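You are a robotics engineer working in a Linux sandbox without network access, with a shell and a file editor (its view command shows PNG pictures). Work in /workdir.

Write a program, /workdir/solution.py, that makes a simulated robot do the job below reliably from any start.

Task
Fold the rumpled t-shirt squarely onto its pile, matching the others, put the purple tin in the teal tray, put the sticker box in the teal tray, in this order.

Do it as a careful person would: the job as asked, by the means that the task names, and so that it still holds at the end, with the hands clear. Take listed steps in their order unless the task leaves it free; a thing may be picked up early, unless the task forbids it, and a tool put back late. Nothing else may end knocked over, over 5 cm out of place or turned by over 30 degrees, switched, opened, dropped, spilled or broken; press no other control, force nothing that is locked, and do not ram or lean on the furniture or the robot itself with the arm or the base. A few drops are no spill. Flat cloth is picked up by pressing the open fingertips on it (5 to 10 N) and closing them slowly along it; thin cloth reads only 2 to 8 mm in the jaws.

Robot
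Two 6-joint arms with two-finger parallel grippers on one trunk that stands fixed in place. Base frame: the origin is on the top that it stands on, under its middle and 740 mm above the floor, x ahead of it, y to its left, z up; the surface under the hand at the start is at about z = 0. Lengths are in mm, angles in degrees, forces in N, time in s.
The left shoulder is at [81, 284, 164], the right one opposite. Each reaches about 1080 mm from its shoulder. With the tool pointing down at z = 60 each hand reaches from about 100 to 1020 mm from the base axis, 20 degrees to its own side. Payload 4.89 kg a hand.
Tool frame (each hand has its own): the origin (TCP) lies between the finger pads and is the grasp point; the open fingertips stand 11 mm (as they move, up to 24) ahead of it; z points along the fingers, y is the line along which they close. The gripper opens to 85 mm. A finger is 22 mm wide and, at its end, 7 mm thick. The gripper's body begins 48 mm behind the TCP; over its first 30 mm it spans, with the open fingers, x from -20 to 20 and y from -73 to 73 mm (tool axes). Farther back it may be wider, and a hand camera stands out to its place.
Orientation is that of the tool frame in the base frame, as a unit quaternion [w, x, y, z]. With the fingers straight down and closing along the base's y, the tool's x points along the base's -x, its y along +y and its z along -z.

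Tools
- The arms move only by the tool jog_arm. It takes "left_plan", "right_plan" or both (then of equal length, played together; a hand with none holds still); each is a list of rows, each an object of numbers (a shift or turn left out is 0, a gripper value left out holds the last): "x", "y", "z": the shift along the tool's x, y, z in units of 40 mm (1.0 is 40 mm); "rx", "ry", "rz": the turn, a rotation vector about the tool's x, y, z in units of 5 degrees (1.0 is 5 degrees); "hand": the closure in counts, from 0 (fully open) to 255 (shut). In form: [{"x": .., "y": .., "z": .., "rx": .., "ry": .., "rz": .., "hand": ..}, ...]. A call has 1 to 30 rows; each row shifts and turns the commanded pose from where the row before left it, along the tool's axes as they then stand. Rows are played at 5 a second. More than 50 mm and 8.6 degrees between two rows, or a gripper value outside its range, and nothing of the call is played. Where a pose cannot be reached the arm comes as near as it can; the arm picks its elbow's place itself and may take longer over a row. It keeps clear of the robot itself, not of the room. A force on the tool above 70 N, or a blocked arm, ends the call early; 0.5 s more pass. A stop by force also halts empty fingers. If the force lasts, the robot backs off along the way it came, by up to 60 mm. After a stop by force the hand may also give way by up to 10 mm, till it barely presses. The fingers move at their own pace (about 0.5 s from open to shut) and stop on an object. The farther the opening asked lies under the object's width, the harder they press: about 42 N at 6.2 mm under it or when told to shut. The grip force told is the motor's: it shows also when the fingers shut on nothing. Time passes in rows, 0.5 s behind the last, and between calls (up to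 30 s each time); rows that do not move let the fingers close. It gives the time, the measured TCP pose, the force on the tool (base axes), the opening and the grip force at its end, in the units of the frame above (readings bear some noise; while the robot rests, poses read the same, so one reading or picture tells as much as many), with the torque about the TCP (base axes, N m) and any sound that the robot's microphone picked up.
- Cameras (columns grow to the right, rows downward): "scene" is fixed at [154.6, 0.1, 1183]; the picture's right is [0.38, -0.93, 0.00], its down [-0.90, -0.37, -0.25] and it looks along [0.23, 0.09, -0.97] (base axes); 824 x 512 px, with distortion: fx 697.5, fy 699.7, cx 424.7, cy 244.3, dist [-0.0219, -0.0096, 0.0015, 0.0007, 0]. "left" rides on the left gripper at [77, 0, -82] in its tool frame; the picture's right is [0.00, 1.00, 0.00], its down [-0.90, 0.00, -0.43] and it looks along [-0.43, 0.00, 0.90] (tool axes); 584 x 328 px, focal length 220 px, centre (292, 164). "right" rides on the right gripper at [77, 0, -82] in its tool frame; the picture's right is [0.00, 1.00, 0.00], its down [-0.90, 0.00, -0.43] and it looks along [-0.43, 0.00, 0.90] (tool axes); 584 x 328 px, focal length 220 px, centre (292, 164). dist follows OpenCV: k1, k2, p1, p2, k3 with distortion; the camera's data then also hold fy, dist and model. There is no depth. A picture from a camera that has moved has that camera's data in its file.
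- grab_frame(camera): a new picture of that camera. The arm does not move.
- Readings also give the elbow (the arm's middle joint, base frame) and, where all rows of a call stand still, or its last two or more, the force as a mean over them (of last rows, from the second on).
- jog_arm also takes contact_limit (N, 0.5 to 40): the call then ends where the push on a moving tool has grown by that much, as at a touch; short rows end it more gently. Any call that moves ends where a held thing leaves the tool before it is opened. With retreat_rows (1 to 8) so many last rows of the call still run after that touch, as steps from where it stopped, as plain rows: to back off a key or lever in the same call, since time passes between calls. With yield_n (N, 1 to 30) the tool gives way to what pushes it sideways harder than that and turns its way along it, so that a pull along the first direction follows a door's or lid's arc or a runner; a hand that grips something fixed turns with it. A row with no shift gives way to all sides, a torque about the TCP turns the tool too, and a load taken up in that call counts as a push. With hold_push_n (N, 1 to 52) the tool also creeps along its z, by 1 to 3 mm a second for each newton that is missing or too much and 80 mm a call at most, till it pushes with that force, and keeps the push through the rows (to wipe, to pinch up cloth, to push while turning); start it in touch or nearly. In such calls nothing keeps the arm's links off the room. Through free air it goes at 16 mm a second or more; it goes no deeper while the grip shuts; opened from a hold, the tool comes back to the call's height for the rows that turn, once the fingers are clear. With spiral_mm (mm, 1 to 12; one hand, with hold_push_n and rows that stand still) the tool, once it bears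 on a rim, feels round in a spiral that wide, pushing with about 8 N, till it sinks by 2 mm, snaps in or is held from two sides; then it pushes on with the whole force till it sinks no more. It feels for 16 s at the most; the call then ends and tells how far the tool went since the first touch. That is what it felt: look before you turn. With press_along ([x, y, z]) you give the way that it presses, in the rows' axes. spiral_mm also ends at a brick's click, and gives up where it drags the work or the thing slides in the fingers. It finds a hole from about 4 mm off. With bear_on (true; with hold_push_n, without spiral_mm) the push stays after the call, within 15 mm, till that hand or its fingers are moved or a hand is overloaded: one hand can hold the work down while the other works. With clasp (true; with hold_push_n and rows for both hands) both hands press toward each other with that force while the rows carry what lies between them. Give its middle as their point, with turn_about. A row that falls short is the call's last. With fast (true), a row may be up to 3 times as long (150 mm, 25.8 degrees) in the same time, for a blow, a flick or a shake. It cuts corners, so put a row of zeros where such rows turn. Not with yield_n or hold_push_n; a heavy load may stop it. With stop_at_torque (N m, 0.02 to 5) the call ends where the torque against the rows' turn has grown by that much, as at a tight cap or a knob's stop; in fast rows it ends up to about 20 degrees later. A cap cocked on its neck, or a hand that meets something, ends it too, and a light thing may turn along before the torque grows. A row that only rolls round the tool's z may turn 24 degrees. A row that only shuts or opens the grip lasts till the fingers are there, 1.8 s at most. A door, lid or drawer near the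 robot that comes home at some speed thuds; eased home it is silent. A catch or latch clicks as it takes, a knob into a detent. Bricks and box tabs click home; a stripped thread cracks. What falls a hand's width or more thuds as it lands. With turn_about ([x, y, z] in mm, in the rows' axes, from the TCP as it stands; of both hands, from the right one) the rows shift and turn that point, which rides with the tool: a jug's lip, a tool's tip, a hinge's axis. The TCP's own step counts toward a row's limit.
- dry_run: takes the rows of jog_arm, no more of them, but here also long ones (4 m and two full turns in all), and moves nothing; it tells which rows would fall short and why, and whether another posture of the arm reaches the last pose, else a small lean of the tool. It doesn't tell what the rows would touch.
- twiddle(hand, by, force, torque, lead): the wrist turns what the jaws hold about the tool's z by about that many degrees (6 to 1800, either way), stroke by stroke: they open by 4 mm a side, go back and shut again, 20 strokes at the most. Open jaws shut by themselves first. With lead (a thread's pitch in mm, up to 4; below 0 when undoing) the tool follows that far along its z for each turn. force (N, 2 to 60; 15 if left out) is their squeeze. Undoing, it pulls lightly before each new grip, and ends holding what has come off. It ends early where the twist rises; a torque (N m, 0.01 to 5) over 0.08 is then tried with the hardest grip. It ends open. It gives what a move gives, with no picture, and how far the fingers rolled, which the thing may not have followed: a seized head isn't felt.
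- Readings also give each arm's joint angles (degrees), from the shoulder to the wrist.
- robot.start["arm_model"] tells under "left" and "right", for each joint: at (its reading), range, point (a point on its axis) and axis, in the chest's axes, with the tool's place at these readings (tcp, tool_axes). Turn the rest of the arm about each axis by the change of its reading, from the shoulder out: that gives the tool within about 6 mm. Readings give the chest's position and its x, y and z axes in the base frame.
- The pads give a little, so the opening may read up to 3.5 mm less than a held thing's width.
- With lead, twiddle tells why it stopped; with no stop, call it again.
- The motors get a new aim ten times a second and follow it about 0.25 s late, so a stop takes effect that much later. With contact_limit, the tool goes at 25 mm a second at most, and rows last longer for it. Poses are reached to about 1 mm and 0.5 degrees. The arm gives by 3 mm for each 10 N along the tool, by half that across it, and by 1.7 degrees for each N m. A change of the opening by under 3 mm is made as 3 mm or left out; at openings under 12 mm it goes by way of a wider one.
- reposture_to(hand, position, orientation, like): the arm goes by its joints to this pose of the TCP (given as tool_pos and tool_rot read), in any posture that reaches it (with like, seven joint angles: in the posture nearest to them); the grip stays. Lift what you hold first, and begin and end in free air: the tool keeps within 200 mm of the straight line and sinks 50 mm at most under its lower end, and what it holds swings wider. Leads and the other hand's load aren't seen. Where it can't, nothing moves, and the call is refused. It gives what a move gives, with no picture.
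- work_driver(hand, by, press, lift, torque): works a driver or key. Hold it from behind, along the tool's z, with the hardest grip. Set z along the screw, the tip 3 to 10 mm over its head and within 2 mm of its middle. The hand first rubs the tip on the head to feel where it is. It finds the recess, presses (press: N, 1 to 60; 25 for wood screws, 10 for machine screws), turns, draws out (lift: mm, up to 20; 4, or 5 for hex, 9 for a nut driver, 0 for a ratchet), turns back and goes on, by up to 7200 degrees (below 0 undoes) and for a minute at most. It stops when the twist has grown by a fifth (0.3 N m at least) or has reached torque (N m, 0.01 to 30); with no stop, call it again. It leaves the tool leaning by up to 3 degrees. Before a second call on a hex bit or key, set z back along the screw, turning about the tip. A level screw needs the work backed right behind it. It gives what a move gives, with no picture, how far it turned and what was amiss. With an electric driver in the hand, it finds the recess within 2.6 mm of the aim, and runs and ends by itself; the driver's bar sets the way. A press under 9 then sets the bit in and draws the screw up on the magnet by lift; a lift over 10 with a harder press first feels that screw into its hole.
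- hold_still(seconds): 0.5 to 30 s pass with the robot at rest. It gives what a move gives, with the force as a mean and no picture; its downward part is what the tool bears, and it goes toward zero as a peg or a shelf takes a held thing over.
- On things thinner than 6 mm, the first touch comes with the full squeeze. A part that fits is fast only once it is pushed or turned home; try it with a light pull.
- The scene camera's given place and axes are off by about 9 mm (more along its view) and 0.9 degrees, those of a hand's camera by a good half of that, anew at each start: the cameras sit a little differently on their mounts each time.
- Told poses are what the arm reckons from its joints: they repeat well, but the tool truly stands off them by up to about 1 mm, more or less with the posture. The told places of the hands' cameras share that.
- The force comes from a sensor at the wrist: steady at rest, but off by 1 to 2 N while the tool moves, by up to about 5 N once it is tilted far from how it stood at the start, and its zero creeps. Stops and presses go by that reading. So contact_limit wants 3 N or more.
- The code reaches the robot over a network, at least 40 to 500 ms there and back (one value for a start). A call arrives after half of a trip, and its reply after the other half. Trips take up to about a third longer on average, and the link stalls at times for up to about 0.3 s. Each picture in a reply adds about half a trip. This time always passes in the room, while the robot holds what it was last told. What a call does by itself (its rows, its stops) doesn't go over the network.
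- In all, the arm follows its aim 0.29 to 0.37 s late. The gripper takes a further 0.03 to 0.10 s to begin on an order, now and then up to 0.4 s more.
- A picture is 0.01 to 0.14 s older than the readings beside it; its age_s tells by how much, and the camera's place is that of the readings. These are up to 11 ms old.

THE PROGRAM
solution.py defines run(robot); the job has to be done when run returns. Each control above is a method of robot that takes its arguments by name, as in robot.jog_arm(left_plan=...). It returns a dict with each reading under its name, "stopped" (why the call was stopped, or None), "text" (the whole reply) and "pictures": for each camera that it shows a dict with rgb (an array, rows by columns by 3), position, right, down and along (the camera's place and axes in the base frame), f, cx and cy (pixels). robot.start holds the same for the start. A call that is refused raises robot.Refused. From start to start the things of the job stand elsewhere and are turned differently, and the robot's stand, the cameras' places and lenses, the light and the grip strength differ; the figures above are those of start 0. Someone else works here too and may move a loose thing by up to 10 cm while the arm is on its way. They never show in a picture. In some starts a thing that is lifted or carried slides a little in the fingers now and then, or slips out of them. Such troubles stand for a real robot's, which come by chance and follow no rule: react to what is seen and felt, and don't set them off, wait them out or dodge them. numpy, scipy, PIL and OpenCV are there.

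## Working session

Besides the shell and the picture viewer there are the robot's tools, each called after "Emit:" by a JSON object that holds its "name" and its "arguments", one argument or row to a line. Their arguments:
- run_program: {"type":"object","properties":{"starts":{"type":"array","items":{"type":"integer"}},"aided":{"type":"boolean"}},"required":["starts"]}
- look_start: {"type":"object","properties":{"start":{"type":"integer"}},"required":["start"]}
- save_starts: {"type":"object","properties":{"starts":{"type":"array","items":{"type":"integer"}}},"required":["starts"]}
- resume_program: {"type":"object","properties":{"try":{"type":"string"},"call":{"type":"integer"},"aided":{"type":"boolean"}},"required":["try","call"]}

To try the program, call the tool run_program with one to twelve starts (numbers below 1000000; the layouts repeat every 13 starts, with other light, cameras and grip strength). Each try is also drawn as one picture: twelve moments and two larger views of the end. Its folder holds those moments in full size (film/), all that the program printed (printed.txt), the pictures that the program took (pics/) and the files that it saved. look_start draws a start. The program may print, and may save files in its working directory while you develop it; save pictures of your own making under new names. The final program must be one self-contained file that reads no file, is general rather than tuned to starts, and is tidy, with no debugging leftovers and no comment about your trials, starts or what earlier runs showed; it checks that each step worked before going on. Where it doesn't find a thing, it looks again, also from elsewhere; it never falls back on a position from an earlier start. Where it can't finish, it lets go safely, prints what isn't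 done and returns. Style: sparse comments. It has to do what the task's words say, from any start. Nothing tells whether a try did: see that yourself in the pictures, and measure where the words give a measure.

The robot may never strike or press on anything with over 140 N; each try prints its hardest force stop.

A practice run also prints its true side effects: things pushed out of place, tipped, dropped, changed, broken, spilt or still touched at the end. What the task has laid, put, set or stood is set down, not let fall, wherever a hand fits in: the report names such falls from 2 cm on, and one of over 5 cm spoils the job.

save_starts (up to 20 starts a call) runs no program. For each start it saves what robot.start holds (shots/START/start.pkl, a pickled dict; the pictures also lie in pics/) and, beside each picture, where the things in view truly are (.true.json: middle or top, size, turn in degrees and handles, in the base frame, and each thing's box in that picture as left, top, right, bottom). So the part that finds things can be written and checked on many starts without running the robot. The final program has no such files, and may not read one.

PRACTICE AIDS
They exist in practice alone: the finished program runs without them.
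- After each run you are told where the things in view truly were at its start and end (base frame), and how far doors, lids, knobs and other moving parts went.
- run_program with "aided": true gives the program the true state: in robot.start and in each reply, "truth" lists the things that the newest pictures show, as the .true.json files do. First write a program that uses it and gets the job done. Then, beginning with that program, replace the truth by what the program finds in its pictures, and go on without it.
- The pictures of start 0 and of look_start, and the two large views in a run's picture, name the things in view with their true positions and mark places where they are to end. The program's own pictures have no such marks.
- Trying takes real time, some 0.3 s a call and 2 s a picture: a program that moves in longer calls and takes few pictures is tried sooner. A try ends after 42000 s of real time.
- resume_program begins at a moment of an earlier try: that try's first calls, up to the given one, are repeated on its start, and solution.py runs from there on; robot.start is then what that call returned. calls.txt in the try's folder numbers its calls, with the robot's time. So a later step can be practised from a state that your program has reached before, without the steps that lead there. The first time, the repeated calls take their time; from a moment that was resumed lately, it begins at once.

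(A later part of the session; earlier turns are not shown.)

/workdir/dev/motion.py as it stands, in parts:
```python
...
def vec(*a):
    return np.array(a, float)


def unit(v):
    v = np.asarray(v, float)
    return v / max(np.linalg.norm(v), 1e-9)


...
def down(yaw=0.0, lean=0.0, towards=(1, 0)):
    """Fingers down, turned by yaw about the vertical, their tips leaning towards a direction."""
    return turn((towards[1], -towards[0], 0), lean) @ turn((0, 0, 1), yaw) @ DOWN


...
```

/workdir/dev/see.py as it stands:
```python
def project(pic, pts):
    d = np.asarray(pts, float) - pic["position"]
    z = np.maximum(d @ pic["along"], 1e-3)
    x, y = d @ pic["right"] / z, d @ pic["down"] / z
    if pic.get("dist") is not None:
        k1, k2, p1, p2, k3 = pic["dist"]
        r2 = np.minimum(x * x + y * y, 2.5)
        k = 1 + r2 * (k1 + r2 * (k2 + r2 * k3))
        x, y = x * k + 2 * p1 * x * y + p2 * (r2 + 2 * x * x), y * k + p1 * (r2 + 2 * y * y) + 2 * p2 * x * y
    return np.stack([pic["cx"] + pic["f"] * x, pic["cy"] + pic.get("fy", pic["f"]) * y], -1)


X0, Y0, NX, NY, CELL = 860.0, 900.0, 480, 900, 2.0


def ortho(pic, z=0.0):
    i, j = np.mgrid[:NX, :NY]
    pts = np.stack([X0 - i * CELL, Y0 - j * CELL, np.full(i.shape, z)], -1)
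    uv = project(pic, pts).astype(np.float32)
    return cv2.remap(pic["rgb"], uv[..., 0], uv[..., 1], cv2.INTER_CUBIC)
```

View /workdir/runs/005_start0/film.png

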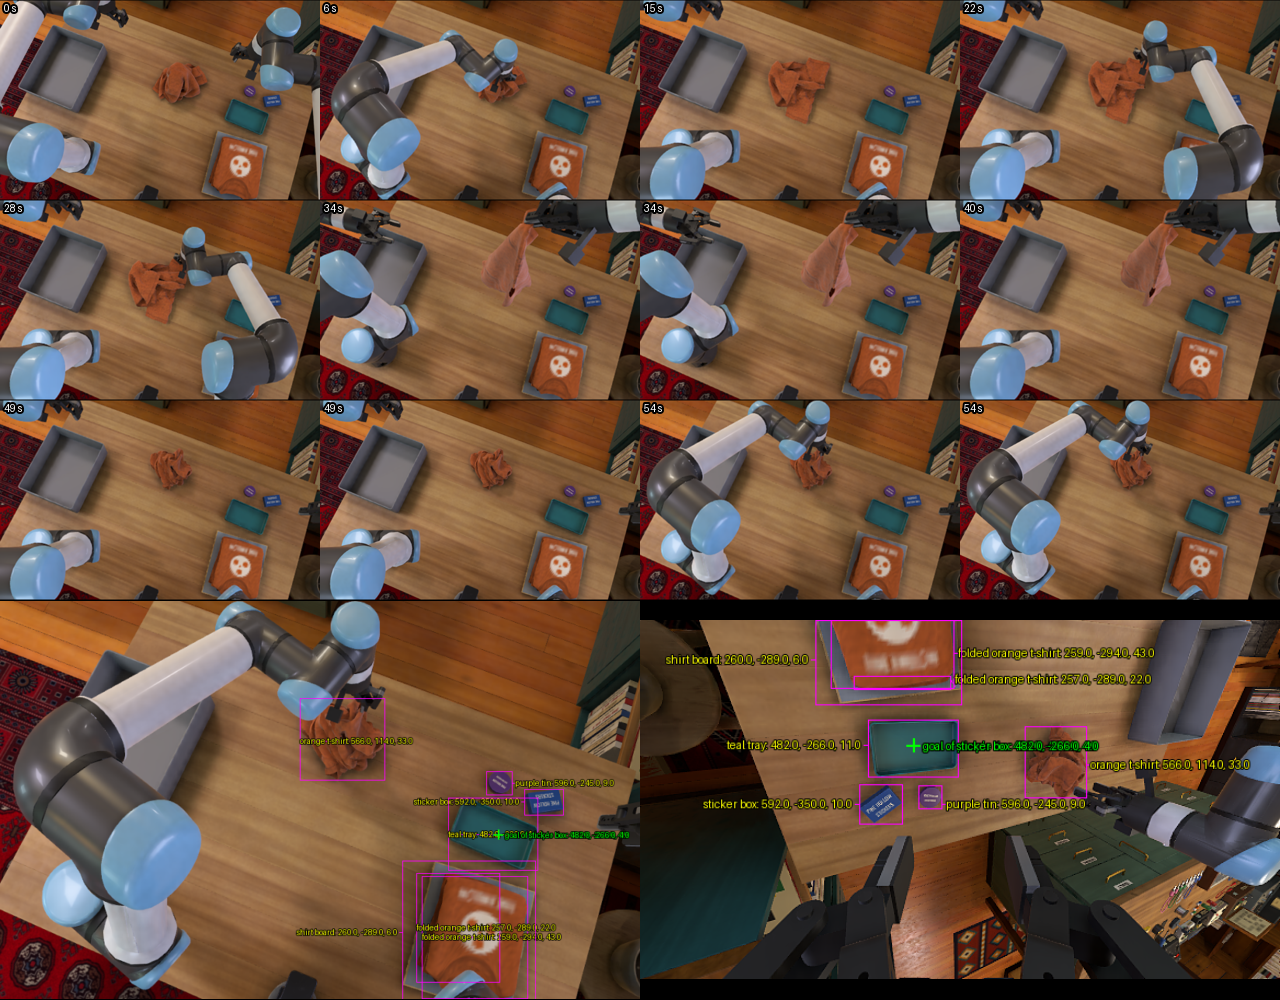

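```bash
cd /workdir; cat > dev/kin.py <<'EOF'
class Chain:
    """One arm's kinematics, from the model that the robot tells."""

    def __init__(self, start, hand):
        m = start["arm_model"][hand]
        axes, origin = np.array(start["chest axes"], float).T, np.array(start["chest position"], float)
        self.used = [i for i, a in enumerate(m["axis"]) if np.linalg.norm(a) > 0.5]
        self.at = np.array(m["at"], float)[self.used]
        self.range = np.array(m["range"], float)[self.used]
        self.point = np.array(m["point"], float)[self.used] @ axes.T + origin
        self.axis = np.array([unit(a) for a in np.array(m["axis"], float)[self.used] @ axes.T])
        self.tcp = axes @ np.array(m["tcp"], float) + origin
        self.rot = axes @ np.array(m["tool_axes"], float).T
        self.base = self.point[0]

    def forward(self, q):
        R, t, points, axes = np.eye(3), np.zeros(3), [], []
        turns = Rot.from_rotvec(self.axis * np.radians(q - self.at)[:, None]).as_matrix()
        for p, a, S in zip(self.point, self.axis, turns):
            points.append(R @ p + t)
            axes.append(R @ a)
            R, t = R @ S, t + R @ (p - S @ p)
        return R @ self.tcp + t, R @ self.rot, np.array(points), np.array(axes)

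    def solve(self, p, R, q):
        q = np.array(q, float)
        for _ in range(25):
            tcp, S, points, axes = self.forward(q)
            e = np.concatenate([p - tcp, 300 * Rot.from_matrix(R @ S.T).as_rotvec()])
            if np.linalg.norm(e) < 0.5:
                break
            J = np.concatenate([np.cross(axes, tcp - points), 300 * axes], 1).T
            dq = np.degrees(J.T @ np.linalg.solve(J @ J.T + 100 * np.eye(6), e))
            q = np.clip(q + dq * min(1, 20 / max(np.abs(dq).max(), 1e-9)), *self.range.T)
        return q, np.linalg.norm(e)
EOF
cat > dev/t1.py <<'EOF'
import pickle
exec(open('dev/motion.py').read()); exec(open('dev/kin.py').read())
s=pickle.load(open('shots/0/start.pkl','rb'))
np.set_printoptions(precision=1,suppress=True,linewidth=150)
L,Rr=Chain(s,'left'),Chain(s,'right')
print(Rr.solve(vec(448.3,1.2,696.2),down(0,45,(0,1)),Rr.at))
print(Rr.solve(vec(620,120,530),down(0,20,(0,1)),Rr.at))
for name,C in (('R',Rr),):
  for xy in [(620,120),(400,120),(200,120),(620,300),(400,300),(200,300),(400,-100)]:
    rad=unit(vec(*xy)-C.base[:2])
    out=[]
    for lean in (0,30,45,60,75,90):
        best=0
        q=C.at
        for z in range(50,1000,25):
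            q,e=C.solve(vec(*xy,z),down(0,lean,rad),q)
            if e<1 and q[2]>15: best=z
        out.append(best)
    print(name,xy,out)
EOF
python3 dev/t1.py
```

```text
(array([15.9,  6.4, 43.1, 64.8, 47.1, 21.9]), np.float64(0.02646428409589407))
(array([28.4, 57.1,  2. , 41.5, 72.2, 30.3]), np.float64(236.05564883771683))
R (620, 120) [375, 575, 675, 750, 825, 875]
R (400, 120) [525, 700, 775, 850, 925, 975]
R (200, 120) [600, 725, 800, 875, 950, 975]
R (620, 300) [0, 400, 525, 625, 675, 725]
R (400, 300) [350, 575, 650, 750, 800, 850]
R (200, 300) [425, 625, 700, 775, 850, 900]
R (400, -100) [650, 775, 825, 900, 975, 0]
```

```bash
cd /workdir; cat > dev/motion.py <<'EOF'
import math
import numpy as np
import cv2
from scipy import ndimage as ndi
from scipy.spatial.transform import Rotation as Rot

HANDS = ("left", "right")
DOWN = np.diag([-1.0, 1.0, -1.0])


def vec(*a):
    return np.array(a, float)


def norm(v):
    return float(np.linalg.norm(v))


def unit(v):
    v = np.asarray(v, float)
    return v / max(norm(v), 1e-9)


def turn(axis, deg):
    return Rot.from_rotvec(unit(axis) * math.radians(deg)).as_matrix()


def down(yaw=0.0, lean=0.0, towards=(1, 0)):
    """Fingers down, turned by yaw about the vertical, their tips leaning towards a direction."""
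    return turn((towards[1], -towards[0], 0), lean) @ turn((0, 0, 1), yaw) @ DOWN


def angle_between(R, S):
    return math.degrees(Rot.from_matrix(R.T @ S).magnitude())


def counts(gap):
    return float(np.clip(255 * (1 - gap / 85.0), 0, 255))


class Arms:
    def __init__(self, robot):
        self.robot = robot
        self.chain = {h: Chain(robot.start if "arm_model" in robot.start else FALLBACK, h) for h in HANDS}
        self.aim = {}
        self.note(robot.start, HANDS)

    def note(self, reply, sync=()):
        self.last = reply
        for h in HANDS:
            p, R = self.pose(h)
            if h in sync or norm(p - self.aim[h][0]) > 12:
                self.aim[h] = (p, R)

    def pose(self, h):
        w, x, y, z = self.last[h + "_tool_rot"]
        return np.array(self.last[h + "_tool_pos"], float), Rot.from_quat([x, y, z, w]).as_matrix()

    def pos(self, h):
        return self.pose(h)[0]

    def gap(self, h):
        return self.last[h + "_finger_gap"]

    def force(self, h):
        return np.array(self.last[h + "_contact_force"], float)

    def reach_lean(self, h, p):
        """The outward lean of the fingers that keeps the elbow bent at this place."""
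        out = p[:2] - self.chain[h].base[:2]
        lean = np.radians(np.arange(0, 90.0, 0.25))
        r = np.sqrt(np.maximum((norm(out) - 242 * np.sin(lean)) ** 2 - 133 ** 2, 0)) - 100 * np.cos(lean)
        fits = np.hypot(r, p[2] + 242 * np.cos(lean) - 100 * np.sin(lean) - 164) < 775
        return turn((out[1], -out[0], 0), math.degrees(lean[np.argmax(fits)]) if fits.any() else 90)

    def rows(self, h, poses):
        p, R = self.aim[h]
        out = []
        for q, S, gap in poses:
            d = R.T @ (q - p) / 40
            r = np.degrees(Rot.from_matrix(R.T @ S).as_rotvec()) / 5
            row = dict(zip(("x", "y", "z", "rx", "ry", "rz"), map(float, (*d, *r))))
            if gap is not None:
                row["hand"] = counts(gap)
            out.append(row)
            p, R = q, S
        return out

    def play(self, paths, **kw):
        n = len(next(iter(paths.values())))
        for i in range(0, n, 30):
            part = {h: path[i:i + 30] for h, path in paths.items()}
            reply = self.robot.jog_arm(**{h + "_plan": self.rows(h, p) for h, p in part.items()}, **kw)
            for h, p in part.items():
                self.aim[h] = p[-1][:2]
            self.note(reply, HANDS if reply["stopped"] else part if "hold_push_n" in kw else ())
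            trace(self, part, kw)
            if reply["stopped"]:
                return False
        return True

    def path(self, legs, step, spin, ease):
        """legs: a list of {hand: (position, rotation, gap)}; None keeps what was."""
        hands = [h for h in HANDS if any(h in leg for leg in legs)]
        now = {h: (self.aim[h][0], self.reach_lean(h, self.aim[h][0]).T @ self.aim[h][1]) for h in hands}
        paths = {h: [] for h in hands}
        for leg in legs:
            goal = {}
            for h in hands:
                q, S, gap = (tuple(leg.get(h, ())) + (None,) * 3)[:3]
                p, R = now[h]
                S = R if S is None else S
                goal[h] = p if q is None else np.asarray(q, float), S, Rot.from_matrix(S @ R.T).as_rotvec(), gap

            def at(h, s):
                (p, R), (q, _, r, gap) = now[h], goal[h]
                place = p + (q - p) * s
                return place, self.reach_lean(h, place) @ Rot.from_rotvec(r * s).as_matrix() @ R, gap

            grid = np.linspace(0, 1, 25)
            cost = np.zeros(len(grid) - 1)
            for h in hands:
                fine = [at(h, s) for s in grid]
                cost = np.maximum(cost, [max(norm(b[0] - a[0]) / step, angle_between(a[1], b[1]) / spin) for a, b in zip(fine, fine[1:])])
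            total = np.concatenate([[0], np.cumsum(cost + 1e-6)])
            n = max(1, math.ceil(total[-1] - 1e-3))
            pace = np.ones(n)
            if ease:
                pace = np.concatenate([[0.33, 0.67], np.ones(max(n - 2, 0)), [0.67, 0.33]])
            for s in np.interp(np.cumsum(pace) / pace.sum() * total[-1], total, grid):
                for h in hands:
                    paths[h].append(at(h, s))
            now = {h: goal[h][:2] for h in hands}
        return paths

    def move(self, *legs, step=45.0, spin=7.0, ease=False, **kw):
        return self.play(self.path(legs, step, spin, ease), **kw)
EOF
cat > dev/exp.py <<'EOF'
import time, os, pickle
FALLBACK = pickle.load(open('/workdir/shots/0/start.pkl', 'rb'))
START = int(os.getcwd().split('start')[-1].split('_')[0]) if 'start' in os.getcwd() else 0
def shirt(r):
    for t in r.get('truth', {}).get('things', []) if isinstance(r.get('truth'), dict) else r.get('truth', []):
        if 'own_corners' in t: return t
def ii(v): return [int(round(x)) for x in v]
def trace(a, part, kw):
    r = a.last
    s = f"  t={r['clock']} w={time.time() % 10000:.0f} n={len(next(iter(part.values())))} {kw or ''} "
    for h in part:
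        s += f"| {h[0]} {ii(r[h+'_tool_pos'])} e={np.round(np.array(r[h+'_tool_pos']) - part[h][-1][0], 1)} F={r[h+'_contact_force']} g={r[h+'_finger_gap']}/{r[h+'_gripper_force']} q0={r[h+'_joint angles'][0]} "
    if r['stopped']: s += 'STOP ' + r['stopped']
    extra = [l for l in r['text'].split('\n') if not l.startswith(('left_', 'right_', 'chest', 'clock', 'left joints', 'right joints')) and l != r['stopped']]
    print(s, extra or '', flush=True)
    t = shirt(r)
    if t: print('        ', [ii(c) for c in t['own_corners']], ii(t['neck']), t['lies_open'], t['top_z'], flush=True)

def snap(a, tag, cams=('scene',)):
    from PIL import Image
    for c in cams:
        r = a.robot.grab_frame(camera=c)
        Image.fromarray(ortho(r['pictures'][c])).save(f'{tag}_{c}.png')
        pickle.dump(r, open(f'{tag}_{c}.pkl', 'wb'))
        t = shirt(r)
        if t: print('SNAP', tag, c, [ii(c) for c in t['own_corners']], ii(t['neck']), t['lies_open'], t['top_z'])
    return shirt(r)

def pinch(a, spots, gap=40, z=0, push=7):
    a.move({h: ((*xy, z + 110), down(yaw), gap) for h, (xy, yaw) in spots.items()}, {h: ((*xy, z + 28),) for h, (xy, yaw) in spots.items()})
    a.play({h: [(*a.aim[h], gap)] * 4 + [(*a.aim[h], g) for g in np.linspace(gap, 0, 6)[1:]] + [(*a.aim[h], 0)] * 2 for h in spots}, hold_push_n=push)
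EOF
cat > dev/e4.py <<'EOF'
PARK = {'left': ((420, 300, 420), down(0)), 'right': ((420, -330, 420), down(0))}
def run(robot):
    a = Arms(robot)
    t = shirt(robot.start)
    x, y, _ = t['centre']
    Y = y + 50
    a.move({'left': ((x, y, 200), down(0), 50), 'right': PARK['right']}, {'left': ((x, y, 75),)})
    a.move({'left': (None, None, 0)})
    a.move({'left': ((560, Y, 300),)}, {'left': ((280, Y, 40),)})
    a.move({'left': (None, None, 60)}, {'left': ((280, Y, 200),)}, {'left': PARK['left']})
    t = snap(a, 'a')
    c = np.array(t['own_corners'])[:, :2]
    cen = np.array(t['centre'][:2])
    k = np.argmax(c[:, 0])
    print('first corner', k)
    pinch(a, {'right': (c[k] + 20 * unit(cen - c[k]), 0)})
    a.move({'right': ((*a.pos('right')[:2], 150),)}, {'right': ((600, Y, 580),)}, ease=True)
    a.move({'right': ((600, Y, 500),)}, {'right': ((150, Y, 40),)}, ease=True)
    a.move({'right': (None, None, 50)}, {'right': ((170, Y, 200),)}, {'right': PARK['right']})
    t = snap(a, 'b')
    c = np.array(t['own_corners'])[:, :2]
    cen = np.array(t['centre'][:2])
    m = np.argmax(c[:, 0])
    print('second corner', m)
    pinch(a, {'right': (c[k] + 20 * unit(cen - c[k]), 0), 'left': (c[m] + 20 * unit(cen - c[m]), 0)})
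    d = norm(a.pos('left') - a.pos('right'))
    print('span', d)
    a.move({h: ((*a.pos(h)[:2], 330),) for h in HANDS}, ease=True)
    legs = []
    for ang in (30, 60, 90):
        u = vec(math.cos(math.radians(ang)), math.sin(math.radians(ang)), 0) * d / 2
        cen = vec(380 - ang * 1.2, Y - 30, 330)
        legs.append({'left': (cen + u,), 'right': (cen - u,)})
    a.move(*legs)
    for k in range(5):
        a.move({'left': (a.aim['left'][0] + vec(0, 6, 0),), 'right': (a.aim['right'][0] - vec(0, 6, 0),)})
        if a.force('right')[1] - a.force('left')[1] > 6: break
    snap(a, 'c')
    a.move({h: ((300, a.aim[h][0][1], 280),) for h in HANDS}, {h: ((560, a.aim[h][0][1], 35),) for h in HANDS}, ease=True)
    a.move({h: (None, None, 50) for h in HANDS}, {h: ((560, a.aim[h][0][1], 200),) for h in HANDS}, PARK)
    t = snap(a, 'd')
    c = np.array(t['own_corners'])[:, :2]
    cen = np.array(t['centre'][:2])
    pair = sorted([c[i] + 20 * unit(cen - c[i]) for i in ((0, 1) if START % 2 else (2, 3))], key=lambda p: -p[1])
    pinch(a, {'left': (pair[0], 0), 'right': (pair[1], 0)})
    a.move({h: ((*a.pos(h)[:2], 250),) for h in HANDS}, ease=True)
    d = 240 if START % 2 else 380
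    a.move({'left': ((220, Y - 20 + d / 2, 480),), 'right': ((220, Y - 20 - d / 2, 480),)}, ease=True)
    for k in range(10):
        a.move({'left': (a.aim['left'][0] + vec(0, 6, 0),), 'right': (a.aim['right'][0] - vec(0, 6, 0),)})
        if a.force('right')[1] - a.force('left')[1] > 5: break
    snap(a, 'e')
    a.move({h: ((220, a.aim[h][0][1], 400),) for h in HANDS}, {h: ((620, a.aim[h][0][1], 35),) for h in HANDS}, ease=True)
    a.move({h: (None, None, 50) for h in HANDS}, {h: ((620, a.aim[h][0][1], 200),) for h in HANDS}, PARK)
    t = snap(a, 'f')
    a.move({'left': ((380, Y, 400), down(0, 10, (-1, 0)), 85)})
    snap(a, 'g', ('left',))
EOF
cat > dev/mk.sh <<'EOF'
cd /workdir/dev; cat motion.py kin.py see.py exp.py "$@" > ../solution.py; python3 -m py_compile ../solution.py; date
EOF
sh dev/mk.sh e4.py
```

```text
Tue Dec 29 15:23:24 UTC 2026
```

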